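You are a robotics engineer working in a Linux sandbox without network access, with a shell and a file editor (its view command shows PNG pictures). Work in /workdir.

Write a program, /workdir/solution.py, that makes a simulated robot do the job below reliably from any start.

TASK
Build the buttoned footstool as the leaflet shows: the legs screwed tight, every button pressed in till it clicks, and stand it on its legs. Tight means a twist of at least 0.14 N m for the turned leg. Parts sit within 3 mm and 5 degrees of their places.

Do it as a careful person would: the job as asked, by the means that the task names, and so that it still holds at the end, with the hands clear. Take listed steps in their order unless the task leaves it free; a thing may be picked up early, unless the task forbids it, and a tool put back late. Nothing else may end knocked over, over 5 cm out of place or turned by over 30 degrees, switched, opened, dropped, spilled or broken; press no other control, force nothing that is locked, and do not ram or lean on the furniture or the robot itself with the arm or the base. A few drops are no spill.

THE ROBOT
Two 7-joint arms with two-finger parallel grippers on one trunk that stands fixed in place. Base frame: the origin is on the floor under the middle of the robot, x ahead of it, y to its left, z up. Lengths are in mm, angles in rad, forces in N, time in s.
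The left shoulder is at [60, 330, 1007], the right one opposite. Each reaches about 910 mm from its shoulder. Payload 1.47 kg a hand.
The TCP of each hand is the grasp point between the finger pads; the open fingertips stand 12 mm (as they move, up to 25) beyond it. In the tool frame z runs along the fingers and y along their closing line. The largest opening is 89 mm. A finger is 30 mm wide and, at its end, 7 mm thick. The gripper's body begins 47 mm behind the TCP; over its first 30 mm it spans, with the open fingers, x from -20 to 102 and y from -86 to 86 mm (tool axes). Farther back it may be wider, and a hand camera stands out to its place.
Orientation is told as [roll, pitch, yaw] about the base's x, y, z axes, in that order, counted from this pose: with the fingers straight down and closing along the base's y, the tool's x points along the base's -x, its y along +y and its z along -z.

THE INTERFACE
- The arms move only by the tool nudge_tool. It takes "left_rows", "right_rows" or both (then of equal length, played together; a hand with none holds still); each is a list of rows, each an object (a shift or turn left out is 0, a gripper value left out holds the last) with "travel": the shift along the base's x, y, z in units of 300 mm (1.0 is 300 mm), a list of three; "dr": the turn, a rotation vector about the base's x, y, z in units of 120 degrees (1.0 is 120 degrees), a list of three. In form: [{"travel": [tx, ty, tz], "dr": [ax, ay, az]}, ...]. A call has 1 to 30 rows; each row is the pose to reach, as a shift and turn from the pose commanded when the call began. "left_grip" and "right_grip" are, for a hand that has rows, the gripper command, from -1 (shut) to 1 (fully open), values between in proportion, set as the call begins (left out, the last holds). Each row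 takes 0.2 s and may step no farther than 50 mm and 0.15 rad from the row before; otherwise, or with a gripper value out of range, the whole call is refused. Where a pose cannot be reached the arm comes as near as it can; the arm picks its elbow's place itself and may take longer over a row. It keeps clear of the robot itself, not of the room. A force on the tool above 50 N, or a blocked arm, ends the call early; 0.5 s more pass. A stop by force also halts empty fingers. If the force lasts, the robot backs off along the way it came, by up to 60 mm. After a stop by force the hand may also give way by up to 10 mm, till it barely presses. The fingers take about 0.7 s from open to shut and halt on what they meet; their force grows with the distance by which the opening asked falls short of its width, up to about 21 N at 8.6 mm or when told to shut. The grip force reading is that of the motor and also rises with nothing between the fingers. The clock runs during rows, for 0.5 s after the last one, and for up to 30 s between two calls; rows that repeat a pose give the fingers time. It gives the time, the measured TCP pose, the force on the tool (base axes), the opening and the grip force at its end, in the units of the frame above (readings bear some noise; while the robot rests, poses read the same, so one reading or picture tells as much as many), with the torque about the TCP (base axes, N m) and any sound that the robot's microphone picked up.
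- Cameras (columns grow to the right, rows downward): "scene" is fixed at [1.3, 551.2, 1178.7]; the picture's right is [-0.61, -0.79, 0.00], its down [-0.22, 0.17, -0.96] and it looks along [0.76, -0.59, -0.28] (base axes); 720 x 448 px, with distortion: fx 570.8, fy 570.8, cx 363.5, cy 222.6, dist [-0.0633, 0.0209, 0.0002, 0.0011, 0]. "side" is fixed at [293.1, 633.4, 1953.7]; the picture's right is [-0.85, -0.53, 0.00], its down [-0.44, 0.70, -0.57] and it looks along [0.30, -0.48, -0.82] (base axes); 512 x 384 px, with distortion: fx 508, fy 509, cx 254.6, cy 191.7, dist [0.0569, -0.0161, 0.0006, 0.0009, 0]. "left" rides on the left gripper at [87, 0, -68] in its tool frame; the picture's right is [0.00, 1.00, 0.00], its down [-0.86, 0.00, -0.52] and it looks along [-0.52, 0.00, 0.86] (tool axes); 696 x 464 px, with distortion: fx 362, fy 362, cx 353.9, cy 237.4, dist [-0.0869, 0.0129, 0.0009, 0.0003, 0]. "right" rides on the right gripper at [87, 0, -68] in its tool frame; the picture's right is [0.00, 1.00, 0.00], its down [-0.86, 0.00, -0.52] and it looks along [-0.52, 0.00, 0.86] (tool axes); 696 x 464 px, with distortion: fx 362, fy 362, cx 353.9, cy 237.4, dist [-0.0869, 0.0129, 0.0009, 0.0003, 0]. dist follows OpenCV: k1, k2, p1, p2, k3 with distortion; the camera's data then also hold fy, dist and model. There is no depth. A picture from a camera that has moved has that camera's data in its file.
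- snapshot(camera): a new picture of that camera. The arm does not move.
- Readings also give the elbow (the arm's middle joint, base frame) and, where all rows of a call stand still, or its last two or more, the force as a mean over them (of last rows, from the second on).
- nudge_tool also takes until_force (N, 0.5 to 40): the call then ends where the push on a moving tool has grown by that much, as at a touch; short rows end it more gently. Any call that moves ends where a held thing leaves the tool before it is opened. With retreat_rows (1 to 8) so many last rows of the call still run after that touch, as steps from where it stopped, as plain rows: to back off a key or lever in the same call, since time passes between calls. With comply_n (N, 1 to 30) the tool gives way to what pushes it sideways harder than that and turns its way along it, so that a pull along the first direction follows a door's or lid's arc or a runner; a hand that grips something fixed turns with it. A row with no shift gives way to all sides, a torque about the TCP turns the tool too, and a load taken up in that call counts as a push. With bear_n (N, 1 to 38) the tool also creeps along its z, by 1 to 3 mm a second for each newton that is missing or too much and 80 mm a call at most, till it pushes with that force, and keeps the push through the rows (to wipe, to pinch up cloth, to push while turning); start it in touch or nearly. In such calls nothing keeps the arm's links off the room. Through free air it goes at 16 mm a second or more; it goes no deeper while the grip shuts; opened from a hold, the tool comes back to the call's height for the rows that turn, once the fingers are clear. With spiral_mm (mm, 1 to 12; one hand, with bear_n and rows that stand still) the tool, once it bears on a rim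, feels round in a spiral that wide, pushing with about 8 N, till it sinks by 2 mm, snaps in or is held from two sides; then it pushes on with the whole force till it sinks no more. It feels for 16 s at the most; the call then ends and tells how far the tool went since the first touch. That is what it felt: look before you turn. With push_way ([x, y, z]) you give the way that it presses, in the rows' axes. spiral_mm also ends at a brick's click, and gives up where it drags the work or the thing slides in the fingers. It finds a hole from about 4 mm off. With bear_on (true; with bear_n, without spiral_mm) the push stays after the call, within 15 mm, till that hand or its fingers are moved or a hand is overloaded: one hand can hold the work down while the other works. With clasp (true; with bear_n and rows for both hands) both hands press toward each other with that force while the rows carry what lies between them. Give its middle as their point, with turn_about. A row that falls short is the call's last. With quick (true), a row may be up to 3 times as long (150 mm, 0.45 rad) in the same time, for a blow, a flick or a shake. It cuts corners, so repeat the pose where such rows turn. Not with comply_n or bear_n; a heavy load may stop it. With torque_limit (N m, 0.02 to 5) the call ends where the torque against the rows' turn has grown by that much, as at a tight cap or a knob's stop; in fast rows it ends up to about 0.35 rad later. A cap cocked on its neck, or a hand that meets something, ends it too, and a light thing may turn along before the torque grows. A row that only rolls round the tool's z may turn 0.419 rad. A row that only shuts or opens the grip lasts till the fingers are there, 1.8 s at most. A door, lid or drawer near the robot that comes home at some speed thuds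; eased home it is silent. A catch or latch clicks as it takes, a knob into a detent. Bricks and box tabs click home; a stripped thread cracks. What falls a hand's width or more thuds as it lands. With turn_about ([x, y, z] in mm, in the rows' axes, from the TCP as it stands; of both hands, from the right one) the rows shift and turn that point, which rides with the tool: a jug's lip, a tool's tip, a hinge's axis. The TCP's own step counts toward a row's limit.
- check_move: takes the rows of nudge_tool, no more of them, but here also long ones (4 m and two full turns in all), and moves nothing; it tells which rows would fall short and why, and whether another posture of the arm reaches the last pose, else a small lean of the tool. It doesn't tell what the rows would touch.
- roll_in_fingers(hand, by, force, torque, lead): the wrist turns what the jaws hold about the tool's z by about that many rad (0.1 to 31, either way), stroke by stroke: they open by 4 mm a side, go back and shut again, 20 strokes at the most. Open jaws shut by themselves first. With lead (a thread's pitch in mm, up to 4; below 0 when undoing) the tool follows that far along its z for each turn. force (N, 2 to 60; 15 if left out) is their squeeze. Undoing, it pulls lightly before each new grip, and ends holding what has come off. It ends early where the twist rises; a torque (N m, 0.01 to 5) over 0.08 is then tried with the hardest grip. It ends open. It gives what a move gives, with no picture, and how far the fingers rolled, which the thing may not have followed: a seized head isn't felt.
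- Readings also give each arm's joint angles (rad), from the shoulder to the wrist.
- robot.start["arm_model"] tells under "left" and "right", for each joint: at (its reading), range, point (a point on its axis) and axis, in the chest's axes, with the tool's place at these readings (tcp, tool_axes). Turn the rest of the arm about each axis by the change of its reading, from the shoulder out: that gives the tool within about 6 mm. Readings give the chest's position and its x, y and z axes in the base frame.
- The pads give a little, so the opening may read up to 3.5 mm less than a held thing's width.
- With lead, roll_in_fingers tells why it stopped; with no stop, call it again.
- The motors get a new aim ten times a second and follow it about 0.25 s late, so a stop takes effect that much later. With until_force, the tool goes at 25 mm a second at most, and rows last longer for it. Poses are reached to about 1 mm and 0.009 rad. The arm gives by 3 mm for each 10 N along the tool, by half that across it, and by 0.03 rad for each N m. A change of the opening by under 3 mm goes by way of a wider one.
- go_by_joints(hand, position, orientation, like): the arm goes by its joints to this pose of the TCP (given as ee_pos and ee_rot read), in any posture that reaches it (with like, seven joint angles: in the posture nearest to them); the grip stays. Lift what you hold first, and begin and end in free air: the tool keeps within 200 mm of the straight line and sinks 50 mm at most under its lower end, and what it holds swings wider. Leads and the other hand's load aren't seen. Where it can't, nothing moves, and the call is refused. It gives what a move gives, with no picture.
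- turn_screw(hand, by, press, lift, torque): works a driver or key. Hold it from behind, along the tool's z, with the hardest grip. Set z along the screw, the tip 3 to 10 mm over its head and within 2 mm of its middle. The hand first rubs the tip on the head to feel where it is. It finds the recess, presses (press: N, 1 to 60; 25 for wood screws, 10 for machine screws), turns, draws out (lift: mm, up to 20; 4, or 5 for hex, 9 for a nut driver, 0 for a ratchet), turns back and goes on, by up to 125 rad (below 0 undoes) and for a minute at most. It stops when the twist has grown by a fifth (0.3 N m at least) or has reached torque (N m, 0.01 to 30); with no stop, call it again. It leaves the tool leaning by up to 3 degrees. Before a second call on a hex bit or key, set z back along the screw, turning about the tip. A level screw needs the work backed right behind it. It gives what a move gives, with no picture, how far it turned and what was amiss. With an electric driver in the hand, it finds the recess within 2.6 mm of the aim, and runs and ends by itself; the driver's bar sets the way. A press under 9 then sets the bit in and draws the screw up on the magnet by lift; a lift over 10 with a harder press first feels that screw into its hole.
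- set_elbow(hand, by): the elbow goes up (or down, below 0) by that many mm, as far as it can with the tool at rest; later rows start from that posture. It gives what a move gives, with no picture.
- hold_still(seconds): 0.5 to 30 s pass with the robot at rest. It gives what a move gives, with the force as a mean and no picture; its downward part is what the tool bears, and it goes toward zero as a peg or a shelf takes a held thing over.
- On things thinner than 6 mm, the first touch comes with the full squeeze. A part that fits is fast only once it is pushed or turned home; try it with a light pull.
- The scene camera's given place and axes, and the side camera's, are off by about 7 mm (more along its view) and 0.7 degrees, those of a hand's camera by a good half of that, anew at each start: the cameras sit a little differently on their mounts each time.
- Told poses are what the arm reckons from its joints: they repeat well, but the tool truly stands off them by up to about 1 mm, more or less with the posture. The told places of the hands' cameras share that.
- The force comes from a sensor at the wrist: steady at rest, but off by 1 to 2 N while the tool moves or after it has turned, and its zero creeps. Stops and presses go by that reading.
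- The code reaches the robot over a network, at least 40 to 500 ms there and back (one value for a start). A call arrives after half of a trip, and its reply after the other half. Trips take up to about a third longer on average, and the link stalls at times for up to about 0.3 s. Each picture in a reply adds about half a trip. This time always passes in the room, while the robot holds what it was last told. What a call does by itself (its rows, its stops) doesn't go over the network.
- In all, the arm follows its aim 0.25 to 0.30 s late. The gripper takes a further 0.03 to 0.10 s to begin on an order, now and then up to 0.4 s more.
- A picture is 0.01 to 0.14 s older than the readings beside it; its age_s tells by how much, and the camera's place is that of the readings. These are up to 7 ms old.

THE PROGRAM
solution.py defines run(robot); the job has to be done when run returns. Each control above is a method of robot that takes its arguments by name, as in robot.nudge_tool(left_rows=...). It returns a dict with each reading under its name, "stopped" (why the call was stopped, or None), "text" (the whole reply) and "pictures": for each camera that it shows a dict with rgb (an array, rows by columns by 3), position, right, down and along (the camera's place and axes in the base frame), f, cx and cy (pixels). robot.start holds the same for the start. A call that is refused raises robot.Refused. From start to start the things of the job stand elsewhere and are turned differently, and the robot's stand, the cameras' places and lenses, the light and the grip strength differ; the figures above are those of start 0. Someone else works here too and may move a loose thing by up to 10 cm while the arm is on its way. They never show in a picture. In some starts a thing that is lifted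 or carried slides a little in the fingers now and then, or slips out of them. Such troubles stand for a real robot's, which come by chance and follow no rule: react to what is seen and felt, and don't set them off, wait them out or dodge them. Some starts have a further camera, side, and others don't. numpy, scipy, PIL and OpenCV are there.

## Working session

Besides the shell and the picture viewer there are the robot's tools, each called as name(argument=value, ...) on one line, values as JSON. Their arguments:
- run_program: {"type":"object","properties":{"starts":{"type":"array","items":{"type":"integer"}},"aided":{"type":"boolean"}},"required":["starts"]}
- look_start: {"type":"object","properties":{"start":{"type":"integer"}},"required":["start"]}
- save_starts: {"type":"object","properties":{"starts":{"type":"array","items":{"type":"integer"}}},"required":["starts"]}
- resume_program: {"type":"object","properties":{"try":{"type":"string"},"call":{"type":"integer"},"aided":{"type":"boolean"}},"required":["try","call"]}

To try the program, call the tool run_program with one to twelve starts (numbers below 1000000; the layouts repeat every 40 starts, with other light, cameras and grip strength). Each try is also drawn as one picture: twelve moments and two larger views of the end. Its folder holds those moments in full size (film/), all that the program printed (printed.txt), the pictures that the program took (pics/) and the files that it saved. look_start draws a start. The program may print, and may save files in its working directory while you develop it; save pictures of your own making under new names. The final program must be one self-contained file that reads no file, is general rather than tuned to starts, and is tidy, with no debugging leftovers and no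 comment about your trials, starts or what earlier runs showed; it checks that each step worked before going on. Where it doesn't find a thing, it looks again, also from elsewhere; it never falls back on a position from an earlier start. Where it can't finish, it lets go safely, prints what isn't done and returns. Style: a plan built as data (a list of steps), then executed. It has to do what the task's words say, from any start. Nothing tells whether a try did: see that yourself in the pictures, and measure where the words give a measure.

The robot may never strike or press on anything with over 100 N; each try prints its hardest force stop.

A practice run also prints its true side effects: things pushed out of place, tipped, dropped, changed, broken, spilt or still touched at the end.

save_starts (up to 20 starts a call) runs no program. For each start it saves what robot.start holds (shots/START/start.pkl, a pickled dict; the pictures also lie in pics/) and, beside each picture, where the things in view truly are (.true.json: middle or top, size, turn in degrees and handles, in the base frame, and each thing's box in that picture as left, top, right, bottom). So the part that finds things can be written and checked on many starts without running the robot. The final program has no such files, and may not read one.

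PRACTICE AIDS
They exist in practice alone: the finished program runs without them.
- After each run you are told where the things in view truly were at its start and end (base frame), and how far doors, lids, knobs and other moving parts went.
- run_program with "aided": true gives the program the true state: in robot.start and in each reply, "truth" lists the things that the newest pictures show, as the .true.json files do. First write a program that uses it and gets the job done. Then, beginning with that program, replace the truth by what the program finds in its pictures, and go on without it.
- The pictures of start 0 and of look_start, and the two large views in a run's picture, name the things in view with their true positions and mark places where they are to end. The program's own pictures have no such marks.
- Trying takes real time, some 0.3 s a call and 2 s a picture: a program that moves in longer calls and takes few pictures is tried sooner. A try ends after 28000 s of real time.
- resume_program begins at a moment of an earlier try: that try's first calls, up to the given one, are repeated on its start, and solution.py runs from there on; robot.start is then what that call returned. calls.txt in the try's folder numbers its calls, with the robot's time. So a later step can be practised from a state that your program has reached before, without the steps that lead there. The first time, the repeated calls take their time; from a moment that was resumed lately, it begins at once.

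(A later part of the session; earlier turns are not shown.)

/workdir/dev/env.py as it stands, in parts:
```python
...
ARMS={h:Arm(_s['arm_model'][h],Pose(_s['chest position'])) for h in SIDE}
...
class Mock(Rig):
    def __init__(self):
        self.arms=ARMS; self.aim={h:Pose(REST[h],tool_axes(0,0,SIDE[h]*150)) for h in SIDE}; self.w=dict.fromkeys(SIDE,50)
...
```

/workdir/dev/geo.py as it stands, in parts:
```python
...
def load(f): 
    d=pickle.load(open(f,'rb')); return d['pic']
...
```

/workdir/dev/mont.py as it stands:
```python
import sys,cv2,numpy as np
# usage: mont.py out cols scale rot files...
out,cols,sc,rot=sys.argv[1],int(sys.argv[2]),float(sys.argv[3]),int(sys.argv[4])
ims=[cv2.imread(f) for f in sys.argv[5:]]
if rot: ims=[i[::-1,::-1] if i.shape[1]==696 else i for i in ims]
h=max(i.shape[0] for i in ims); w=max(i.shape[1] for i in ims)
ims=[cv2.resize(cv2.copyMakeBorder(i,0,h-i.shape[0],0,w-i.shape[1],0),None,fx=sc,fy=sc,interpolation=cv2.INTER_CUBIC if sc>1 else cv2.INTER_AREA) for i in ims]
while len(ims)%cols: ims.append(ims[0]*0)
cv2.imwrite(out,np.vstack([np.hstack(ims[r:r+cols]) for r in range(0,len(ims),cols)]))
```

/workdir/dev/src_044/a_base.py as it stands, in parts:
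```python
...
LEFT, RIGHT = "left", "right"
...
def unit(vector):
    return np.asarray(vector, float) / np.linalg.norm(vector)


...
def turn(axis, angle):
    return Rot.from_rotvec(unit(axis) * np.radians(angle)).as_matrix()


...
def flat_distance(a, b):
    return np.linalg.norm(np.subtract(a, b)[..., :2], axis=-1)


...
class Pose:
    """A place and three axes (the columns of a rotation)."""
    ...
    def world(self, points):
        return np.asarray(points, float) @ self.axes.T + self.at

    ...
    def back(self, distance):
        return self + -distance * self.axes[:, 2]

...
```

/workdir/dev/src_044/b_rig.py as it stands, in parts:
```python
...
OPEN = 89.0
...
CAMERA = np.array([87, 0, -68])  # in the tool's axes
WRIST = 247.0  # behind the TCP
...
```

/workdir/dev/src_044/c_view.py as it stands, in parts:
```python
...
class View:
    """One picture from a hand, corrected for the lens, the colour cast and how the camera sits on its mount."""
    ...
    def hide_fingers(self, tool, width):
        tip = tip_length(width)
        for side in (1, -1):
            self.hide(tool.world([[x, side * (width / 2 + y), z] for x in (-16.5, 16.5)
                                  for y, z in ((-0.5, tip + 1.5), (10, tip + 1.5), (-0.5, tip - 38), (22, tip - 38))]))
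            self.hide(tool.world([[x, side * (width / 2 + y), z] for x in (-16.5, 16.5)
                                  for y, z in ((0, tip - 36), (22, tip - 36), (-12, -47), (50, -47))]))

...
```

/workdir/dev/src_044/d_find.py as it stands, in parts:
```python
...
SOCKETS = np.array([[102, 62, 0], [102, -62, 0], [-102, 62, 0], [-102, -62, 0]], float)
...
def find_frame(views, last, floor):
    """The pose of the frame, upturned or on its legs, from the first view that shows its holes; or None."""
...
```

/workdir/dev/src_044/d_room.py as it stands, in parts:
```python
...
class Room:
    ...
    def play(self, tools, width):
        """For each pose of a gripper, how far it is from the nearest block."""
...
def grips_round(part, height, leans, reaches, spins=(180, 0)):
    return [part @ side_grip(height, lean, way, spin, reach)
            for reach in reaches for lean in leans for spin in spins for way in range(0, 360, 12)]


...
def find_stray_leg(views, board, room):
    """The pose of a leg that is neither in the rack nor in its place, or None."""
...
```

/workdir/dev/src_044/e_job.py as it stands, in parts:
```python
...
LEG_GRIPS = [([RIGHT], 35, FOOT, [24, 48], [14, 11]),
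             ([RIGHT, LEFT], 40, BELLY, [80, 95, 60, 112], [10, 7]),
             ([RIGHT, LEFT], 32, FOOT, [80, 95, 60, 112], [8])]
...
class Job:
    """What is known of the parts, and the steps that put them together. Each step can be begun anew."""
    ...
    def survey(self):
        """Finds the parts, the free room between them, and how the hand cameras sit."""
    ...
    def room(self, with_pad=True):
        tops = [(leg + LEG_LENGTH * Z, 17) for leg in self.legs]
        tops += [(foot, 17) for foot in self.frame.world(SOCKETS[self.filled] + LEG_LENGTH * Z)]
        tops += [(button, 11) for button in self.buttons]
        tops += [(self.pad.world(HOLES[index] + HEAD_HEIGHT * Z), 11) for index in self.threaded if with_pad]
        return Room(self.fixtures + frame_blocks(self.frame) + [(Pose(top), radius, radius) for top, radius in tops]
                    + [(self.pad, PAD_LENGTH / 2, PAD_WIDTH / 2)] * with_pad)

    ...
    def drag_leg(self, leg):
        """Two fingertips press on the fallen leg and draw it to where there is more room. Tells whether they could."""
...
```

```bash
cd /workdir && cat src/a_base.py src/b_rig.py src/d_room.py
```

```text
"""Builds the buttoned footstool: legs, turning it over, pad, buttons.

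Lengths are in mm and angles in degrees, unless a name says otherwise.
"""
import re
from contextlib import suppress

import cv2
import numpy as np
from scipy.ndimage import gaussian_filter, gaussian_filter1d
from scipy.optimize import least_squares
from scipy.spatial import cKDTree
from scipy.spatial.transform import Rotation as Rot

LEFT, RIGHT = "left", "right"
SIDE = {LEFT: 1, RIGHT: -1}
X, Y, Z = np.eye(3)


class Trouble(Exception):
    """A step did not work out."""


class Refusal(Trouble):
    """The robot refused a call, and nothing moved."""


class Shortfall(Trouble):
    """An arm came only near to a pose."""


# ---------------------------------------------------------------- geometry

def unit(vector):
    return np.asarray(vector, float) / np.linalg.norm(vector)


def across(axis):
    """Two unit columns at right angles to an axis and to each other."""
    first = unit(np.cross(axis, np.eye(3)[np.abs(axis).argmin()]))
    return np.c_[first, np.cross(axis, first)]


def turn(axis, angle):
    return Rot.from_rotvec(unit(axis) * np.radians(angle)).as_matrix()


def heading(vector):
    return np.degrees(np.arctan2(vector[1], vector[0]))


def flat_distance(a, b):
    return np.linalg.norm(np.subtract(a, b)[..., :2], axis=-1)


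def at_height(point, height):
    return np.array([point[0], point[1], height], float)


class Pose:
    """A place and three axes (the columns of a rotation)."""

    def __init__(self, at, axes=np.eye(3)):
        self.at = np.array(at, float)
        self.axes = np.array(axes, float)

    def __matmul__(self, other):
        return Pose(self.world(other.at), self.axes @ other.axes)

    def __add__(self, shift):
        return Pose(self.at + shift, self.axes)

    def inverse(self):
        return Pose(-self.at @ self.axes, self.axes.T)

    def world(self, points):
        return np.asarray(points, float) @ self.axes.T + self.at

    def local(self, points):
        return (np.asarray(points, float) - self.at) @ self.axes

    def back(self, distance):
        return self + -distance * self.axes[:, 2]

    def swung(self, point, axis, angle):
        rotation = turn(axis, angle)
        return Pose(point + rotation @ (self.at - point), rotation @ self.axes)

    def dipped(self, angle):
        return self.swung(self.at, np.cross(Z, self.axes[:, 2]), angle)

    def turn_to(self, other):
        return Rot.from_matrix(other.axes @ self.axes.T).as_rotvec()

    def toward(self, other, share):
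        return Pose(self.at + share * (other.at - self.at),
                    Rot.from_rotvec(share * self.turn_to(other)).as_matrix() @ self.axes)


# ---------------------------------------------------------------- the robot

DOWN = np.diag([-1.0, 1.0, -1.0])
OPEN = 89.0
SHUT = 0.0
CAMERA = np.array([87, 0, -68])  # in the tool's axes
WRIST = 247.0  # behind the TCP
STRETCH = 730.0  # from the shoulder to the wrist
WALL_RAIL = (-435, 1125)  # y and z of the rail along the wall beside the right elbow
TUCK = {LEFT: 0.0, RIGHT: -0.6}  # swivel (rad) that keeps a low elbow away from it


def tool_axes(lean, way, spin=180):
    """Fingers leaning from straight down toward a heading; with spin 180 the camera is on top."""
    return turn(Z, way) @ turn(Y, -lean) @ turn(Z, spin) @ DOWN


def tip_length(width):
    """How far the fingertips stand beyond the TCP at an opening."""
    return np.interp(width, [0, 25, 50, 70, OPEN], [25, 24.3, 21.5, 17.5, 12])


def poke(point, axes):
    """The tool's pose when the lowest edge of its shut, leaning fingers is at a point."""
    return Pose(point - axes @ [-14 * np.sign(axes[2, 0]), 0, tip_length(SHUT)], axes)


class Arm:
    """One arm's kinematics, used to choose postures with the elbow upright."""

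    def __init__(self, model, chest):
        self.zero = np.array(model["at"])
        self.low, self.high = np.array(model["range"]).T + [[0.08], [-0.08]]
        self.low[3] = 0.45
        self.points = chest.world(model["point"])
        self.ways = np.array(model["axis"]) @ chest.axes.T
        self.tool = chest @ Pose(model["tcp"], np.array(model["tool_axes"]).T)
        self.shoulder = self.points[0]

    def forward(self, angles):
        """The tool's pose and a point of each joint."""
        link, joints = Pose(np.zeros(3)), []
        for point, rotation in zip(self.points, Rot.from_rotvec(self.ways * (angles - self.zero)[:, None]).as_matrix()):
            joints.append(link.world(point))
            link = link @ Pose(point - rotation @ point, rotation)
        return link @ self.tool, np.array(joints)

    def spans(self, goal):
        return np.linalg.norm(goal.back(WRIST).at - self.shoulder) < STRETCH

    def posture(self, goal, swivel=0.0, cocked=False):
        """Joint angles for a pose, or None: the third joint near a swivel (rad), the wrist bent down unless cocked."""
        def miss(angles, weight):
            tool = self.forward(angles)[0]
            return np.r_[tool.at - goal.at, 200 * tool.turn_to(goal), weight * (angles[2] - swivel)]

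        if not self.spans(goal):
            return None
        guesses = [[0.4, 0.5, swivel, *((2.3, 0, -0.5) if cocked else (1.3, 0, 1.0)), roll] for roll in (0, -2, 2)]
        for weight in (60, 3):
            for index, guess in enumerate(guesses):
                fit = least_squares(miss, guess, bounds=(self.low, self.high), args=(weight,),
                                    xtol=1e-4, ftol=1e-4, max_nfev=40)
                if np.linalg.norm(fit.fun[:6]) < 1 and abs(fit.x[2] - swivel) < 0.45 and abs(fit.fun[6]) < 6:
                    return fit.x
                guesses[index] = fit.x
        return None


class Rig:
    """The robot's calls, in terms of poses in the base frame."""

    def __init__(self, robot):
        self.robot = robot
        self.reply = robot.start
        chest = Pose(robot.start["chest position"], np.array(robot.start["chest axes"]).T)
        self.arms = {hand: Arm(robot.start["arm_model"][hand], chest) for hand in SIDE}
        self.aim = {hand: self.pose(hand) for hand in SIDE}
        self.mounts = {hand: np.zeros(6) for hand in SIDE}
        self.tints = dict.fromkeys(SIDE, 0.2)
        self.clicked = False

    def call(self, name, **arguments):
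        try:
            reply = getattr(self.robot, name)(**arguments)
        except self.robot.Refused as refusal:
            raise Refusal(f"{name} was refused: {refusal}") from refusal
        if "left_ee_pos" in reply:
            self.reply = reply
        self.clicked |= bool(re.search("heard:.*(snap|click)", reply["text"]))
        return reply

    def pose(self, hand):
        axes = Rot.from_euler("xyz", self.reply[hand + "_ee_rot"]).as_matrix() @ DOWN
        return Pose(self.reply[hand + "_ee_pos"], axes)

    def width(self, hand):
        return self.reply[hand + "_width"]

    def holds(self, hand):
        return self.reply[hand + "_grip_force"] > 5 and self.width(hand) > 2

    def bearing(self, hand, point):
        return heading(point - self.arms[hand].shoulder)

    def nearer_hand(self, point):
        return min(SIDE, key=lambda hand: flat_distance(point, self.arms[hand].shoulder))

    def reaches(self, hand, *poses):
        return all(self.arms[hand].posture(pose) is not None for pose in poses)

    def clears_wall(self, hand, pose):
        angles = self.arms[hand].posture(pose, TUCK[hand])
        return angles is not None and np.linalg.norm(self.arms[hand].forward(angles)[1][3, 1:] - WALL_RAIL) > 160

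    def look(self, hand):
        view = View(self.call("snapshot", camera=hand)["pictures"][hand], hand, self.mounts[hand], self.tints[hand])
        view.hide_fingers(self.pose(hand), self.width(hand))
        return view

    def hop(self, hand, goal, angles):
        reply = self.call("go_by_joints", hand=hand, position=goal.at.tolist(), like=angles.tolist(),
                          orientation=Rot.from_matrix(goal.axes @ DOWN).as_euler("xyz").tolist())
        self.aim[hand] = self.pose(hand) if reply["stopped"] else goal
        if reply["stopped"]:
            raise Trouble(reply["stopped"])

    def travel(self, hand, goal, swivel=0.0, stride=2.0, cocked=False):
        """Goes through free air by the joints, to a chosen posture; if refused, in shorter hops."""
        arm, first = self.arms[hand], self.reply[hand + "_joint angles"]
        last = arm.posture(goal, swivel, cocked)
        if last is None:
            raise Trouble(f"the {hand} hand cannot reach {goal.at.round()}")
        lowest = min(goal.at[2], self.pose(hand).at[2])
        try:
            for angles in np.linspace(first, last, 2 + int(np.abs(last - first).max() / stride))[1:-1]:
                pose = arm.forward(angles)[0]
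                self.hop(hand, pose + max(lowest - pose.at[2], 0) * Z, angles)
            self.hop(hand, goal, last)
        except Refusal:
            if stride < 0.6:
                raise
            self.travel(hand, goal, swivel, stride / 2, cocked)

    def follow(self, paths, widths=None, **options):
        """Plays a list of poses for each hand. Tells whether one of the asked-for stops ended it."""
        for first in range(0, len(next(iter(paths.values()))), 30):
            arguments = dict(options)
            for hand, path in paths.items():
                aim = self.aim[hand]
                arguments[hand + "_rows"] = [{"travel": ((pose.at - aim.at) / 300).tolist(),
                                              "dr": (aim.turn_to(pose) / np.radians(120)).tolist()}
                                             for pose in path[first:first + 30]]
                if widths and widths.get(hand) is not None:
                    arguments[hand + "_grip"] = float(np.clip(2 * widths[hand] / OPEN - 1, -1, 1))
            reply = self.call("nudge_tool", **arguments)
            short = "out of reach" in reply["text"]
            for hand, path in paths.items():
                lost = reply["stopped"] or short or "bear_n" in options
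                self.aim[hand] = self.pose(hand) if lost else path[first:first + 30][-1]
            if reply["stopped"] and "as was asked" in reply["stopped"]:
                return True
            if reply["stopped"]:
                raise Trouble(reply["stopped"])
            if short:
                raise Shortfall("a pose was out of reach")
        return False

    def move_both(self, goals, width=None, step=40.0, rest=0, **options):
        """Straight moves to a pose for each hand."""
        rows = 1
        for hand, goal in goals.items():
            aim = self.aim[hand]
            rows = max(rows, int(np.ceil(max(np.linalg.norm(goal.at - aim.at) / step,
                                             np.linalg.norm(aim.turn_to(goal)) / 0.13))))
        shares = np.minimum(np.arange(1, rows + rest + 1) / rows, 1)
        paths = {hand: [self.aim[hand].toward(goal, share) for share in shares] for hand, goal in goals.items()}
        return self.follow(paths, dict.fromkeys(goals, width), **options)

    def move(self, hand, goal, width=None, **options):
        return self.move_both({hand: goal}, width, **options)

    def shift(self, hand, by, width=None, **options):
        return self.move(hand, self.aim[hand] + by, width, **options)

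    def withdraw(self, hand, back, height):
        """Goes back along the fingers, then up and a little toward the shoulder, as far as the arm can."""
        with suppress(Shortfall):
            self.move(hand, self.aim[hand].back(back), step=15)
        with suppress(Shortfall):
            at = self.aim[hand].at
            self.shift(hand, max(height - at[2], 0) * turn(Z, self.bearing(hand, at)) @ [-0.2, 0, 1], step=20)

    def grip(self, hands, width, rest=2):
        hands = [hands] if isinstance(hands, str) else hands
        self.move_both({hand: self.aim[hand] for hand in hands}, width, rest=rest)


# ---------------------------------------------------------------- room for the fingers

class Room:
    """What stands on the table, as blocks: each the pose of its top, its half length and its half width."""

    def __init__(self, blocks):
        self.blocks = blocks

    def clearance(self, points):
        """How far each point is from the nearest block; below zero it is inside."""
        gaps = np.full(np.shape(points)[:-1], np.inf)
        for top, half_length, half_width in self.blocks:
            x, y, z = np.moveaxis(top.local(points), -1, 0)
            gaps = np.minimum(gaps, np.maximum(np.maximum(np.abs(x) - half_length, np.abs(y) - half_width), z))
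        return gaps

    def play(self, tools, width):
        """For each pose of a gripper, how far it is from the nearest block."""
        tip = tip_length(width)
        finger = [(0, tip - 37), (0, tip), (7, tip), (7, tip - 7), (14, tip - 9), (16, tip - 37),
                  (24, tip - 42), (50, -45)]
        lines = [[(x, side * (width / 2 + y), z) for y, z in finger] for x in (-15, 0, 15) for side in (1, -1)]
        lines += [[(x, y, z) for x, z in ((-50, -260), (-38, -115), (-25, -47), (25, -47), (38, -115), (50, -260))]
                  for y in (-53, -26, 26, 53)]
        lines += [[(x, y, z) for x, z in ((-55, -260), (-55, -80), (-25, -47), (102, -47), (102, -90))]
                  for y in (-18, 18)]
        hull = np.vstack([np.linspace(a, b, 2 + int(np.linalg.norm(np.subtract(a, b)) / (4 if b[2] > -30 else 14)))[1:]
                          for line in lines for a, b in zip(line, line[1:])])
        return self.clearance(np.reshape([tool.world(hull) for tool in tools], (-1, len(hull), 3))).min(1)


def frame_blocks(frame):
    if frame.axes[2, 2] < 0.7:
        top = at_height(frame.at, frame.world(STOOL_CORNERS)[:, 2].max())
        return [(Pose(top, turn(Z, heading(frame.axes[:, 0]))), HALF_LENGTH, HALF_WIDTH)]
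    return ([(frame @ Pose(-DECK_DEPTH * Z), HALF_LENGTH, HALF_WIDTH)]
            + [(frame @ Pose(side * (HALF_LENGTH - RAIL / 2) * X), RAIL / 2, HALF_WIDTH) for side in (1, -1)]
            + [(frame @ Pose(side * (HALF_WIDTH - RAIL / 2) * Y), HALF_LENGTH, RAIL / 2) for side in (1, -1)]
            + [(frame @ Pose(socket), 20, 20) for socket in SOCKETS])


def side_grip(height, lean, way, spin, reach):
    """A tool pose in a round part's own axes, with which the fingertips reach so far past its axis."""
    axes = tool_axes(lean, way, spin)
    slant = axes[:, 0] @ turn(Z, way) @ X
    depth = (reach - abs(slant) * (15 - 10 * abs(slant))) / np.sin(np.radians(lean))
    return Pose(height * Z + axes @ [-10 * slant, 0, depth - tip_length(KNOB)], axes)


def grips_round(part, height, leans, reaches, spins=(180, 0)):
    return [part @ side_grip(height, lean, way, spin, reach)
            for reach in reaches for lean in leans for spin in spins for way in range(0, 360, 12)]


def top_side(part):
    """The same round part, with its own x axis turned downward."""
    side = unit(np.cross(Z + 1e-6 * X, part.axes[:, 2]))
    return Pose(part.at, np.c_[np.cross(side, part.axes[:, 2]), side, part.axes[:, 2]])


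def find_stray_leg(views, board, room):
    """The pose of a leg that is neither in the rack nor in its place, or None."""
    grid = np.stack([level_grid(board, height, 5) for height in range(8, 100, 5)])
    hits, looks = np.zeros(grid.shape[:3]), np.zeros(grid.shape[:3])
    for view in views:
        dark_wood, seen = view.dark_wood(), view.clear(view.project(grid))
        hits += seen * np.array([view.sample(dark_wood, level) for level in grid])
        looks += seen
    solid = hits > 0.85 * np.maximum(looks, 3)
    solid[solid] = room.clearance(grid[solid]) > 4
    density = gaussian_filter(solid.astype(float), 1.5)

    def fit(guess, reach):
        return LEG.fit(views, guess, reach * np.eye(3), 0.025 * reach * guess.axes.T[:2], pivot=BELLY * Z, reach=reach)

    fits = []
    for place in list(peaks(grid, density, 0.45, 70))[:3]:
        points = grid[(density > 0.4) & (np.linalg.norm(grid - place, axis=-1) < 70)]
        axis = np.linalg.svd(points - points.mean(0), full_matrices=False)[2][0]
        for way in (sign * unit(axis * [1, 1, rise]) for sign in (1, -1) for rise in (1, 0.3)):
            fits += [fit(Pose(points.mean(0) - middle * way, np.c_[across(way), way]), 8) for middle in (22, 36)]
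    fits = [fit(leg, 4) for leg in best_fits(fits, 3) if room.clearance(leg.world(BELLY * Z)) > 6]
    leg, share = best_fit(fits)
    log('stray', leg and leg.world(37.5 * Z), leg and leg.axes[:, 2], share)
    return top_side(leg) if share > 0.7 else None


def head_likeness(view, grid):
    """For each point of a grid, how much a picture shows a greyish spot there with an edge all round it."""
    pixels, scale = view.project(grid), view.focal[0] / np.linalg.norm(grid - view.origin, axis=-1, keepdims=True)
    slopes = np.array(np.gradient(cv2.GaussianBlur(view.log, (0, 0), 1.5), axis=(1, 0)))
    slack = np.ones((1 + 2 * int(2 * min(scale.max(), 5)),) * 2, np.uint8)
    score = (view.clear(pixels) & (np.abs(view.sample(view.redness(), grid) + 0.14) < 0.11)).astype(np.float32)
    for way in (turn(Z, angle)[:2, 0].astype(np.float32) for angle in range(0, 180, 45)):
        along, athwart = (contrast(np.tensordot(one, slopes, 1)) for one in (way, way[::-1] * np.float32([1, -1])))
        edge = cv2.dilate(np.clip((along - athwart) / 0.05, 0.01, 1), slack) ** 0.25
        for reach in (10, -10):
            score *= cv2.remap(edge, (pixels + reach * scale * way).astype(np.float32), None, cv2.INTER_NEAREST)
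    return score


def stem_ways(views, head, room):
    """The two ways from a button's head in which the pictures most show a thin rod."""
    ways = np.vstack([turned([(np.cos(tilt), np.sin(tilt))])[0] for tilt in np.linspace(0, np.pi, 40)])
    points = head + ways[:, None] * np.arange(18, 42, 3)[:, None]
    marks = 0
    for view in views:
        aside = np.cross(points - view.origin, ways[:, None])
        aside *= 4.5 / np.linalg.norm(aside, axis=-1, keepdims=True)
        smooth = cv2.GaussianBlur(view.log, (0, 0), 1.5)
        left, middle, right = (view.sample(smooth, points + side * aside) for side in (1, 0, -1))
        rod = np.minimum(contrast(middle - left), contrast(middle - right)) - contrast(left - right) / 2
        marks += np.clip(rod, 0, 0.15) * view.clear(view.project(points))
    merit = np.sqrt(marks * (room.clearance(points) > -3)).sum(1)
    return ways[merit.argmax()], ways[(merit * (ways @ ways[merit.argmax()] < 0.8)).argmax()]


def find_stray_button(views, board, room, heights):
    """The pose of a fallen button whose head is at one of some heights above the board, or None."""
    grid = np.stack([level_grid(board, height, 4)[48:, 25:-25] for height in heights])
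    flat = grid.reshape(-1, *grid.shape[2:])
    looks = np.maximum(sum(view.clear(view.project(flat)) for view in views), 4)
    score = gaussian_filter((sum(head_likeness(view, flat) for view in views) / looks).reshape(grid.shape[:3]), 0.6)

    def fit(head, way, reach):
        guess = Pose(head - 5 * way, np.c_[across(-way), -way])
        return BUTTON.fit(views, guess, reach * np.eye(3), 0.1 * across(way).T, -5 * Z, reach)

    fits = []
    for head in list(peaks(grid, score * (room.clearance(grid) > 1), 0.05, 25))[:4]:
        ways = [Z]
        for reach in (4, 3):
            button, share = best_fit(fit(head, way, reach) for way in [*ways, *stem_ways(views, head, room)])
            head, ways = button.world(-5 * Z), [-button.axes[:, 2]]
        fits.append((button, share * (room.clearance(head) > 2)))
    log('buttons', fits and [(one[0].world(-25 * Z), one[0].axes[2, 2], one[1]) for one in fits])
    button, share = best_fit(fits)
    return top_side(button) if share > 0.7 else None
```

```bash
cd /workdir && P=runs/045_start39/pics; python3 dev/mont.py /tmp/m.png 2 0.9 0 $P/381_right.png $P/383_right.png $P/387_right.png $P/389_right.png; cat dev/t18.py; cat dev/env.py; cat $P/387_right.json | head -c 700
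```

```text
exec(open('dev/env.py').read())
def attempt(job):
    job.rig=Mock(); job.taken=None; n=[0]
    lay=Job.lay_on_deck; drag=Job.drag_leg
    def lay2(h,held):
        lay(job,h,held); job.next=top_side(job.rig.aim[h].back(6)@held)
    def drag2(leg):
        global log
        def lg(*a):
            print('  ',*a)
            if a[0]=='drag': job.next=leg+a[1]
        log=lg; return drag(job,leg)
    def stock(): job.stray=job.next; print('   now',job.frame.local(job.stray.world(35*Z)),job.stray.axes[:,2])
    job.lay_on_deck=lay2; job.drag_leg=drag2; job.take_stock=stock
    t=time.time()
    try: job.recover_leg(); print('   OK' if job.taken else 'FAIL left')
    except Trouble as e: print('   FAIL',e)
if __name__=='__main__':
  for run,k,step in [('020_start2',0,7),('020_start13',0,7),('020_start18',-1,4)]+[(f'021_start{s}',0,2) for s in (43,44,46,47,48)]:
    job=mockjob(run,step); views=tourviews(run,k)
    job.legs=[leg for leg in find_legs(views, job.board) if job.board.local(leg)[1] < job.bounds[1] - 20]
    print('==',run,len(job.legs),len(job.filled))
    job.stray=find_stray_leg(views,job.board,job.room()); attempt(job)
import glob,pickle,time,sys
for _f in sorted(glob.glob('/workdir/src/*.py')): exec(compile(open(_f).read(),_f,'exec'))
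np.set_printoptions(precision=2,suppress=True,linewidth=200)
log=print
def loadv(f,mount=None):
    d=pickle.load(open(f,'rb')); cam=d.get('cam') or ('left' if 'left' in f else 'right')
    v=View(d['pic'],cam,mount if mount is not None else d.get('mounts',{}).get(cam,np.zeros(6)),d.get('tints',{}).get(cam,0.2)); v.truth=d['truth']; v.read=r=d['read']; v.cam=cam
    if cam in SIDE:
        v.tool=Pose(r[cam+'_ee_pos'],Rot.from_euler('xyz',r[cam+'_ee_rot']).as_matrix()@DOWN); v.hide_fingers(v.tool,r[cam+'_width'])
    return v
_s=pickle.load(open('/workdir/shots/0/start.pkl','rb'))
ARMS={h:Arm(_s['arm_model'][h],Pose(_s['chest position'])) for h in SIDE}
def track(hand,q,path):
    A=ARMS[hand]; out=[]
    for g in path:
        for _ in range(12):
            t,j=A.forward(q); e=np.r_[g.at-t.at,200*t.turn_to(g)]
            if np.linalg.norm(e)<0.2: break
            J=np.array([ (lambda u: np.r_[u.at-t.at,200*t.turn_to(u)]/1e-4)(A.forward(q+1e-4*np.eye(7)[i])[0]) for i in range(7)]).T
            d=J.T@np.linalg.solve(J@J.T+25*np.eye(6),e); q=q+d*min(1,0.2/np.abs(d).max())
        out.append((q,j,np.linalg.norm(e)))
    return out
def crop(v,pts,zoom=4,pad=15,size=None,gain=1.0):
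    pts=np.reshape(pts,(-1,2)); c=(pts.min(0)+pts.max(0))/2; r=size or int((pts.max(0)-pts.min(0)).max()/2+pad)
    M=np.array([[zoom,0,zoom*(r-c[0])],[0,zoom,zoom*(r-c[1])]],float)
    im=cv2.warpAffine(np.clip(v.rgb[...,::-1]*gain,0,255).astype(np.uint8),M,(2*r*zoom,2*r*zoom),flags=cv2.INTER_CUBIC)
    for p in pts: cv2.circle(im,tuple(np.round(M@np.r_[p,1]).astype(int)),1,(0,255,255),-1)
    return im
def _un(v):
    if isinstance(v, tuple) and len(v) == 3 and isinstance(v[0], str) and v[0] == 'POSE': return Pose(v[1], v[2])
    if isinstance(v, dict): return {k: _un(x) for k, x in v.items()}
    if isinstance(v, (list, tuple)): return type(v)(_un(x) for x in v)
    return v
def state(run,i): return _un(pickle.load(open(f'runs/{run}/state_{i}.pkl','rb')))
def before(run,key):
    out=[]
    for l in open(f'runs/{run}/log.txt'):
        if ' snap ' in l and l[0].isdigit(): last=f'runs/{run}/v{int(l.split()[0]):03d}.pkl'
        if l.startswith('   # '+key): out.append(last)
    return out
def true(v,name): return [np.array(x['centre']) for x in v.truth if name in x['name']]
def tourviews(run,k=0):
    last=before(run,'stock')[k]; fs=sorted(glob.glob(f'runs/{run}/v*.pkl')); i=fs.index(last); return [loadv(f) for f in fs[i-9:i+1]]
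class Mock(Rig):
    def __init__(self):
        self.arms=ARMS; self.aim={h:Pose(REST[h],tool_axes(0,0,SIDE[h]*150)) for h in SIDE}; self.w=dict.fromkeys(SIDE,50)
    def pose(self,h): return self.aim[h]
    def width(self,h): return max(self.w[h],26)
    def holds(self,h): return self.w[h]==0
    def travel(self,h,g,swivel=0,stride=2,cocked=False):
        q=self.arms[h].posture(g,swivel,cocked)
        if q is None: raise Trouble('reach')
        if np.linalg.norm(g.at-REST[h])>5: print('      travel',h,g.at.round(),q)
        self.aim[h]=g
    def follow(self,paths,widths=None,**k):
        for h,p in paths.items():
            self.aim[h]=p[-1]
            if widths and widths.get(h) is not None: self.w[h]=widths[h]
def mockjob(run,step):
    job=Job.__new__(Job); job.__dict__.update(state(run,step)['job']); job.rig=Mock(); s1=state(run,1)['job']
    if 'room' in job.__dict__: job.bounds=job.__dict__.pop('room')
    job.fixtures=[(job.board + -9 * Z, 999, 999), (job.board @ Pose(142 * X), 170, 355),(job.board + 30 * Z, 15, 195), (Pose(np.mean(s1['legs'], axis=0), job.board.axes), 68, 63),*[(s1['pad'] @ Pose([x, 0, -PAD_THICKNESS]), 8, 60) for x in (70, -70)]]
    job.rack=list(s1["legs"]); job.__dict__.setdefault("threaded",set(job.fastened)); job.fastened=set(job.fastened); job.balked=[]; job.__dict__.setdefault('stray',None)
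    return job
{"position": [729.6, -208.8, 1183.3], "right": [0.0042, -1.0, -0.004], "down": [-0.9944, -0.0047, 0.1055], "along": [-0.1055, 0.0035, -0.9945], "f": 362.0, "cx": 353.9, "cy": 237.4, "fy": 362.0, "dist": [-0.0869, 0.0129, 0.0009, 0.0003, 0], "model": "radial", "age_s": 0.021}
```

View /tmp/m.png

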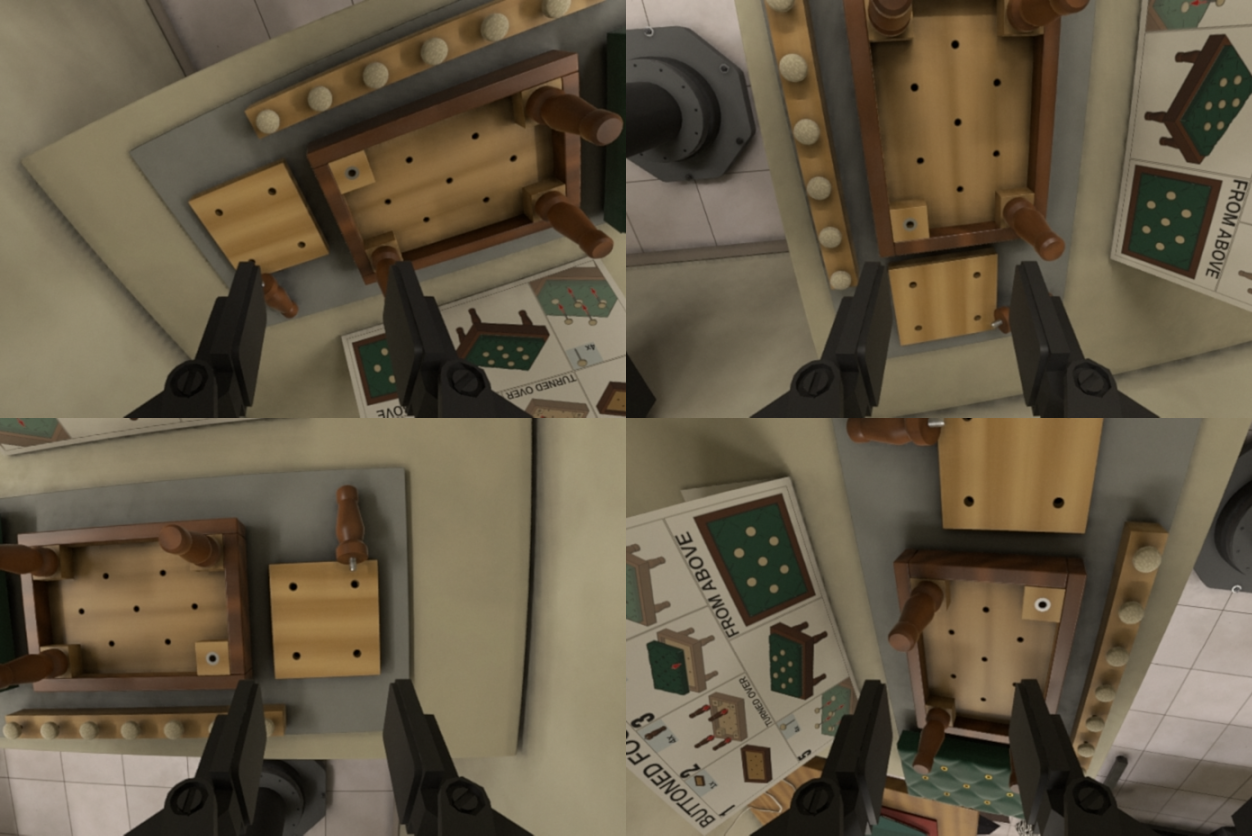

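```bash
cd /workdir && cat src/c_view.py; grep -n "def level_grid" -A10 src/d_find.py; grep -n "def peaks" -A14 src/*.py; grep -n "^LEG\b\|^LEG_\|^FOOT\|^BELLY\|^KNOB\|^STUD" -A1 src/*.py
```

```text
# ---------------------------------------------------------------- pictures

def contrast(change):
    """The size of a change in log colour; hue counts for more than brightness, which shadows change too."""
    level = change.mean(-1)
    return np.hypot(level, 2.75 * np.linalg.norm(change - level[..., None], axis=-1))


def blobs(mask, least_area, fullness, most_width, stretch):
    """The centres of the compact patches of a mask."""
    _, _, stats, centres = cv2.connectedComponentsWithStats(mask)
    long, short, area = stats[1:, 2:4].max(1), stats[1:, 2:4].min(1), stats[1:, 4]
    compact = (area > fullness * long * short) & (long < stretch * short)
    return centres[1:][compact & (area >= least_area) & (long < most_width)]


class View:
    """One picture from a hand, corrected for the lens, the colour cast and how the camera sits on its mount."""

    def __init__(self, picture, hand, mount, tint):
        self.picture, self.hand, self.tint = picture, hand, tint
        self.focal = np.array([picture["f"], picture.get("fy", picture["f"])])
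        self.middle = np.array([picture["cx"], picture["cy"]])
        lens = np.array([[self.focal[0], 0, self.middle[0]], [0, self.focal[1], self.middle[1]], [0, 0, 1]])
        raw = np.asarray(picture["rgb"], np.float32)
        maps = cv2.initUndistortRectifyMap(lens, np.array(picture.get("dist", np.zeros(5)), float), None, lens,
                                           raw.shape[1::-1], cv2.CV_32FC1)
        self.rgb = cv2.remap(raw, *maps, cv2.INTER_LINEAR, borderMode=cv2.BORDER_REPLICATE)
        self.log = np.log(self.rgb + 8)
        self.hidden = np.zeros(raw.shape[:2], np.uint8)
        self.remount(mount)

    def remount(self, mount):
        axes = np.array([self.picture[k] for k in ("right", "down", "along")], float).T
        self.origin = np.array(self.picture["position"], float) + axes @ mount[:3]
        self.axes = axes @ Rot.from_rotvec(mount[3:]).as_matrix()

    def project(self, points):
        local = (np.asarray(points, float) - self.origin) @ self.axes
        return np.clip(local[..., :2] / np.maximum(local[..., 2:], 1e-3), -8, 8) * self.focal + self.middle

    def rays(self, pixels):
        return np.c_[(pixels - self.middle) / self.focal, np.ones(len(pixels))] @ self.axes.T

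    def on_plane(self, pixels, point, normal=(0, 0, 1)):
        rays = self.rays(pixels)
        return self.origin + rays * (np.dot(point - self.origin, normal) / (rays @ normal))[:, None]

    def shows(self, points, margin=3):
        uv = self.project(points)
        return np.all((uv > margin) & (uv < np.array(self.rgb.shape[1::-1]) - 1 - margin), axis=-1)

    def hide(self, corners):
        """Marks the part of the picture that a convex thing covers."""
        cv2.fillConvexPoly(self.hidden, cv2.convexHull(np.round(self.project(corners)).astype(np.int32)), 1)

    def hide_fingers(self, tool, width):
        tip = tip_length(width)
        for side in (1, -1):
            self.hide(tool.world([[x, side * (width / 2 + y), z] for x in (-16.5, 16.5)
                                  for y, z in ((-0.5, tip + 1.5), (10, tip + 1.5), (-0.5, tip - 38), (22, tip - 38))]))
            self.hide(tool.world([[x, side * (width / 2 + y), z] for x in (-16.5, 16.5)
                                  for y, z in ((0, tip - 36), (22, tip - 36), (-12, -47), (50, -47))]))

    def clear(self, pixels):
        """Which pixels lie inside the picture and are not hidden."""
        inside = np.clip(pixels, 4, np.array(self.hidden.shape[::-1]) - 5)
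        spot = inside.astype(int)
        return np.all(inside == pixels, axis=-1) & (self.hidden[spot[..., 1], spot[..., 0]] == 0)

    def edges(self, pixels, normals, limit):
        """Offset along each normal to the best colour edge, and how distinct it is."""
        steps = np.arange(-np.ceil(limit) - 3, np.ceil(limit) + 3.1, 0.25)
        uv = (pixels[:, None] + steps[None, :, None] * normals[:, None]).astype(np.float32)
        strip = cv2.remap(self.log, uv[..., 0], uv[..., 1], cv2.INTER_LINEAR, borderMode=cv2.BORDER_REPLICATE)
        change = gaussian_filter1d(gaussian_filter1d(strip, 0.7, axis=0), 4, axis=1, order=1) * 4
        power = contrast(change)
        best = (power * np.clip(1 - 0.5 * (steps / limit) ** 2, 0, 1)).argmax(1)
        return steps[best], np.clip(power[np.arange(len(best)), best] / 0.12, 0, 1) ** 2

    def sample(self, image, points):
        uv = self.project(points).astype(np.float32)
        return cv2.remap(image, uv[..., 0], uv[..., 1], cv2.INTER_LINEAR, borderMode=cv2.BORDER_REPLICATE)

    def redness(self):
        """How much redder than the frame's pale wood each pixel is."""
        return cv2.GaussianBlur(self.log[..., 0] - self.log[..., 1], (0, 0), 1.2) - self.tint

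    def dark_wood(self):
        return (self.redness() > 0.08).astype(np.float32)

    def cloth(self):
        return (self.redness() < -0.28).astype(np.uint8)

    def bores(self):
        """Pixels of the small dark dots that are not on cloth."""
        grey = cv2.GaussianBlur(self.rgb.max(2), (0, 0), 0.8) + 8
        around = cv2.morphologyEx(grey, cv2.MORPH_CLOSE, cv2.getStructuringElement(cv2.MORPH_ELLIPSE, (25, 25)))
        dark = grey < 0.62 * np.minimum(around, cv2.medianBlur(self.rgb.astype(np.uint8), 31).max(2) + 8.0)
        return blobs(dark * (1 - cv2.medianBlur(self.cloth(), 31)), 5, 0.5, 26, 2.6)

    def cloth_gaps(self):
        """Pixels of the round things that cloth surrounds: eyelets and button heads."""
        return blobs(1 - cv2.medianBlur(self.cloth(), 3), 40, 0.55, 80, 2)

    def disc(self, point, axes, radius, search):
        """Pixel of the round mark near a point on a surface, or None."""
        step = radius / 8
        reach = int((1.6 * radius + search) / step) + 1
        line = np.arange(-reach, reach + 1) * step
        grid = point + line[None, :, None] * axes[:, 0] + line[:, None, None] * axes[:, 1]
        patch = self.sample(self.log, grid)
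        odd = np.clip((contrast(patch - np.median(patch, axis=(0, 1))) - 0.15) / 0.4, 0, 1).astype(np.float32)
        r = np.hypot(*np.mgrid[-13:14, -13:14])
        inner = np.clip(8.5 - r, 0, 1)
        outer = np.clip(13.5 - r, 0, 1) - inner
        score = cv2.matchTemplate(odd, (inner / inner.sum() - outer / outer.sum()).astype(np.float32), cv2.TM_CCORR)
        row, col = np.unravel_index(score.argmax(), score.shape)
        if score[row, col] < 0.5:
            return None
        weight = odd[row:row + 27, col:col + 27] * np.clip(12.5 - r, 0, 1)
        if odd[row:row + 27, col:col + 27][(r > 12) & (r < 13.5)].mean() > 0.12:
            return None
        centre = (grid[row:row + 27, col:col + 27] * weight[..., None]).sum((0, 1)) / weight.sum()
        rim = centre + 1.4 * radius * np.r_[axes.T[:2], -axes.T[:2]]
        return self.project(centre) if self.clear(self.project(rim)).all() else None


class Solid:
    """A part's shape: stacks of rings, of which each two neighbours span a convex piece."""

    def __init__(self, *stacks):
        self.stacks = stacks
        self.pieces = [np.vstack(pair) for stack in stacks for pair in zip(stack, stack[1:])]
        self.surface = np.vstack([np.linspace(a, b, 2 + int(np.linalg.norm(a[0] - b[0]) / 1.5)).reshape(-1, 3)
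                                  for stack in stacks for a, b in zip(stack, stack[1:])])

    def outline(self, view, pose):
        """Pixels along the silhouette, their outward normals and the surface points behind them."""
        pieces = [view.project(pose.world(piece)) for piece in self.pieces]
        corner = np.vstack(pieces).min(0) - 2
        size = np.vstack(pieces).max(0) + 2 - corner
        zoom = min(6, 2000 / size.max())
        mask = np.zeros((size[::-1] * zoom).astype(int), np.uint8)
        for piece in pieces:
            hull = cv2.convexHull(np.round((piece - corner) * zoom * 16).astype(np.int32))
            cv2.fillConvexPoly(mask, hull, 1, shift=4)
        line = max(cv2.findContours(mask, cv2.RETR_EXTERNAL, cv2.CHAIN_APPROX_NONE)[0], key=len)[:, 0]
        line = gaussian_filter1d(line / zoom + corner, 4, axis=0, mode="wrap")
        along = (np.roll(line, -4, 0) - np.roll(line, 4, 0))[::int(2 * zoom) + 1]
        pixels = line[::int(2 * zoom) + 1]
        normals = np.c_[-along[:, 1], along[:, 0]] / (np.linalg.norm(along, axis=1)[:, None] + 1e-9)
        surface = pose.world(self.surface)
        return pixels, normals, surface[cKDTree(view.project(surface)).query(pixels)[1]]

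    def fit(self, views, pose, shift, tilt=(), pivot=(0, 0, 0), reach=4.0):
        """Moves the part onto the edges in the views.

        shift and tilt list the ways in which it may move and turn about the pivot, each as long as is likely.
        Returns its pose and the share of the outline that lies on an edge.
        """
        shift, tilt = np.reshape(shift, (-1, 3)), np.reshape(tilt, (-1, 3))
        amounts = np.zeros(len(shift) + len(tilt))
        share = 0.0

        def placed():
            axes = Rot.from_rotvec(amounts[len(shift):] @ tilt).as_matrix() @ pose.axes
            return Pose(pose.world(pivot) + amounts[:len(shift)] @ shift - axes @ pivot, axes)

        for span in reach * np.array([1, 1, 0.7, 0.5, 0.3, 0.2, 0.2]):
            now = placed()
            centre = now.world(pivot)
            slopes, offsets, weights, limits = [], [], [], []
            for view in views:
                if not view.shows(centre, -150):
                    continue
                pixels, normals, points = self.outline(view, now)
                seen = view.clear(pixels)
                if seen.sum() < 8:
                    continue
                pixels, normals, points = pixels[seen], normals[seen], points[seen]
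                limit = max(2.5, span * view.focal[0] / np.linalg.norm(centre - view.origin))
                offset, weight = view.edges(pixels, normals, limit)
                motions = list(shift) + [np.cross(way, points - centre) for way in tilt]
                here = view.project(points)
                slopes.append(np.array([((view.project(points + 0.01 * m) - here) * normals).sum(1) * 100
                                        for m in motions]).T)
                offsets.append(offset)
                weights.append(weight)
                limits.append(np.full(len(offset), limit))
            if not slopes:
                return pose, 0.0
            slope, offset, weight, limit = map(np.concatenate, (slopes, offsets, weights, limits))
            change = np.zeros(len(amounts))
            for width in (1, 0.5, 0.3, 0.3):
                trust = 0.15 * weight / (1 + ((offset - slope @ change) / (width * limit)) ** 2)
                change = np.linalg.solve((slope.T * trust) @ slope + np.eye(len(amounts)),
                                         (slope.T * trust) @ offset - amounts)
            amounts += change
            share = np.mean((np.abs(offset - slope @ change) < 1.5) & (weight > 0.3))
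        return placed(), share


def best_fits(fits, count):
    """The poses of the best few of some fits."""
    return [pose for pose, _ in sorted(fits, key=lambda fit: -fit[1])[:count]]


def best_fit(fits):
    return max(fits, key=lambda fit: fit[1], default=(None, 0.0))


def turned(profile):
    """The rings of a round part, from (height, radius) pairs."""
    angles = np.linspace(0, 2 * np.pi, 72, endpoint=False)
    return np.array([np.c_[radius * np.cos(angles), radius * np.sin(angles), np.full(72, height)]
                     for height, radius in profile])


def slab(half_length, half_width, *heights):
    """The rings of a box."""
    corners = np.array([[1, 1, 0], [-1, 1, 0], [-1, -1, 0], [1, -1, 0], [1, 1, 0]]) * [half_length, half_width, 0]
    ring = np.vstack([np.linspace(a, b, 60) for a, b in zip(corners, corners[1:])])
    return np.array([ring + height * Z for height in heights])


151:def level_grid(board, height, step):
152-    """Points all over the work place, some way above the board."""
153-    xs, ys = np.meshgrid(np.arange(-280, 250, step), np.arange(-450, 450, step), indexing="ij")
154-    return board.at + xs[..., None] * X + ys[..., None] * Y + height * Z
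155-
156-
157-def peaks(grid, score, least, apart):
158-    """The best places of a scored grid, some way apart."""
159-    score = score.copy()
160-    for _ in range(16):
161-        if score.max() < least:
src/d_find.py:157:def peaks(grid, score, least, apart):
src/d_find.py-158-    """The best places of a scored grid, some way apart."""
src/d_find.py-159-    score = score.copy()
src/d_find.py-160-    for _ in range(16):
src/d_find.py-161-        if score.max() < least:
src/d_find.py-162-            return
src/d_find.py-163-        place = grid[np.unravel_index(score.argmax(), score.shape)]
src/d_find.py-164-        score[flat_distance(grid, place) < apart] = 0
src/d_find.py-165-        yield place
src/d_find.py-166-
src/d_find.py-167-
src/d_find.py-168-def find_legs(views, board):
src/d_find.py-169-    """The collars of the legs that stand in their rack."""
src/d_find.py-170-    grid = level_grid(board, RACKED_LEG, 2.5)
src/d_find.py-171-    hits, looks = np.zeros(grid.shape[:2]), np.zeros(grid.shape[:2])
src/d_find.py:11:LEG_LENGTH, STUD, BELLY, FOOT, KNOB, RACKED_LEG = 90.0, 15.0, 35.0, 80.0, 26.0, 18.0
src/d_find.py:12:LEG = Solid(turned([(0, 17.5), (12, 17.5), (17.5, 12.5), (26, 14.9), (35, 15.8), (50, 14), (70.5, 10.7), (74, 13),
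src/d_find.py-13-                    (86, 13), (90, 10)]))
--
src/e_job.py:17:LEG_GRIPS = [([RIGHT], 35, FOOT, [24, 48], [14, 11]),
src/e_job.py-18-             ([RIGHT, LEFT], 40, BELLY, [80, 95, 60, 112], [10, 7]),
```

```bash
cd /workdir
cat > dev/t53.py <<'E'
exec(open('dev/env.py').read())
import json
def pngview(f,mounts=None,tints=None,width=OPEN):
    p=json.load(open(f[:-4]+'.json')); p['rgb']=cv2.imread(f)[...,::-1]; h='left' if 'left' in f else 'right'
    v=View(p,h,(mounts or {}).get(h,np.zeros(6)),(tints or {}).get(h,0.2))
    cam=np.array([p[k] for k in ('right','down','along')]).T
    loc=np.array([[0,1,0],unit([-.857,0,-.515]),unit([-.515,0,.857])]).T
    ax=cam@loc.T; v.tool=Pose(np.array(p['position'])-ax@CAMERA,ax); v.hide_fingers(v.tool,width); return v
def replay(run,height=809.0):
    fs=sorted(f for f in glob.glob(f'runs/{run}/pics/*.png') if not f.split('/')[-1].startswith('000'))
    job=Job.__new__(Job)
    class R: start=_s
    Job.__init__(job,R); job.rig=Mock(); job.rig.mounts={}; job.rig.tints={}
    job.tour=lambda *a:[pngview(f) for f in fs[:10]]; job.feel_height=lambda p:height
    job.survey(); return job,fs
if __name__=='__main__':
    job,fs=replay('045_start39')
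    print(job.frame.at,job.board.at)
    views=[pngview(f,job.rig.mounts,job.rig.tints,40 if 'right' in f else 50) for f in fs[-10:]]
    job.frame=Pose([720,25,809],turn(Z,92)); job.frame=find_frame(views,job.frame,job.board.at[2]); job.legs=[]
    job.filled=[i for i in range(4) if flat_distance(job.frame.world(SOCKETS[i]),[660,-80,0])>30]
    leg=find_stray_leg(views,job.board,job.room())
    print(leg and leg.at)
    pickle.dump((leg.at,leg.axes) if leg else None,open('/tmp/leg39.pkl','wb'))
    for hands,opening,*grip in LEG_GRIPS:
        tools=grips_round(leg,*grip); t1=[t for t in tools if t.axes[2,2]<-0.6 and abs(t.back(WRIST).at[1])<380]
        pl=job.room().play(t1,opening) if t1 else []
        t2=[t for t,p in zip(t1,pl) if p>0.5]
        print(grip,len(tools),len(t1),len(t2),[(round(np.linalg.norm(t.back(WRIST).at-ARMS[RIGHT].shoulder))) for t in t2])
    print(job.drag_leg(leg))
E
python3 dev/t53.py
```

```text
[732.06  37.15 809.03] [570.88  28.88 769.03]
frame [719.61  26.04 809.  ] moved [-0.39  1.04  0.  ] [ 0.    0.   -0.03]
stray [ 813.35 -239.91  795.1 ] [ 0.96  0.05 -0.29] 0.9658444022770398
[ 777.5  -241.64  805.95]
[80.0, [24, 48], [14, 11]] 240 0 0 []
[35.0, [80, 95, 60, 112], [10, 7]] 480 100 92 [874, 870, 867, 882, 880, 877, 874, 870, 867, 882, 880, 877, 812, 808, 805, 821, 819, 816, 812, 808, 805, 821, 819, 816, 946, 944, 941, 951, 949, 946, 944, 941, 951, 949, 738, 734, 730, 748, 745, 742, 738, 734, 730, 748, 745, 742, 875, 872, 868, 884, 881, 878, 875, 872, 868, 884, 881, 878, 813, 809, 805, 822, 819, 816, 813, 809, 805, 822, 819, 816, 949, 946, 943, 954, 952, 949, 946, 943, 954, 952, 738, 734, 730, 748, 745, 742, 738, 734, 730, 748, 745, 742]
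[80.0, [80, 95, 60, 112], [8]] 240 50 15 [917, 917, 855, 855, 991, 780, 776, 773, 787, 784, 780, 776, 773, 787, 784]
False
```

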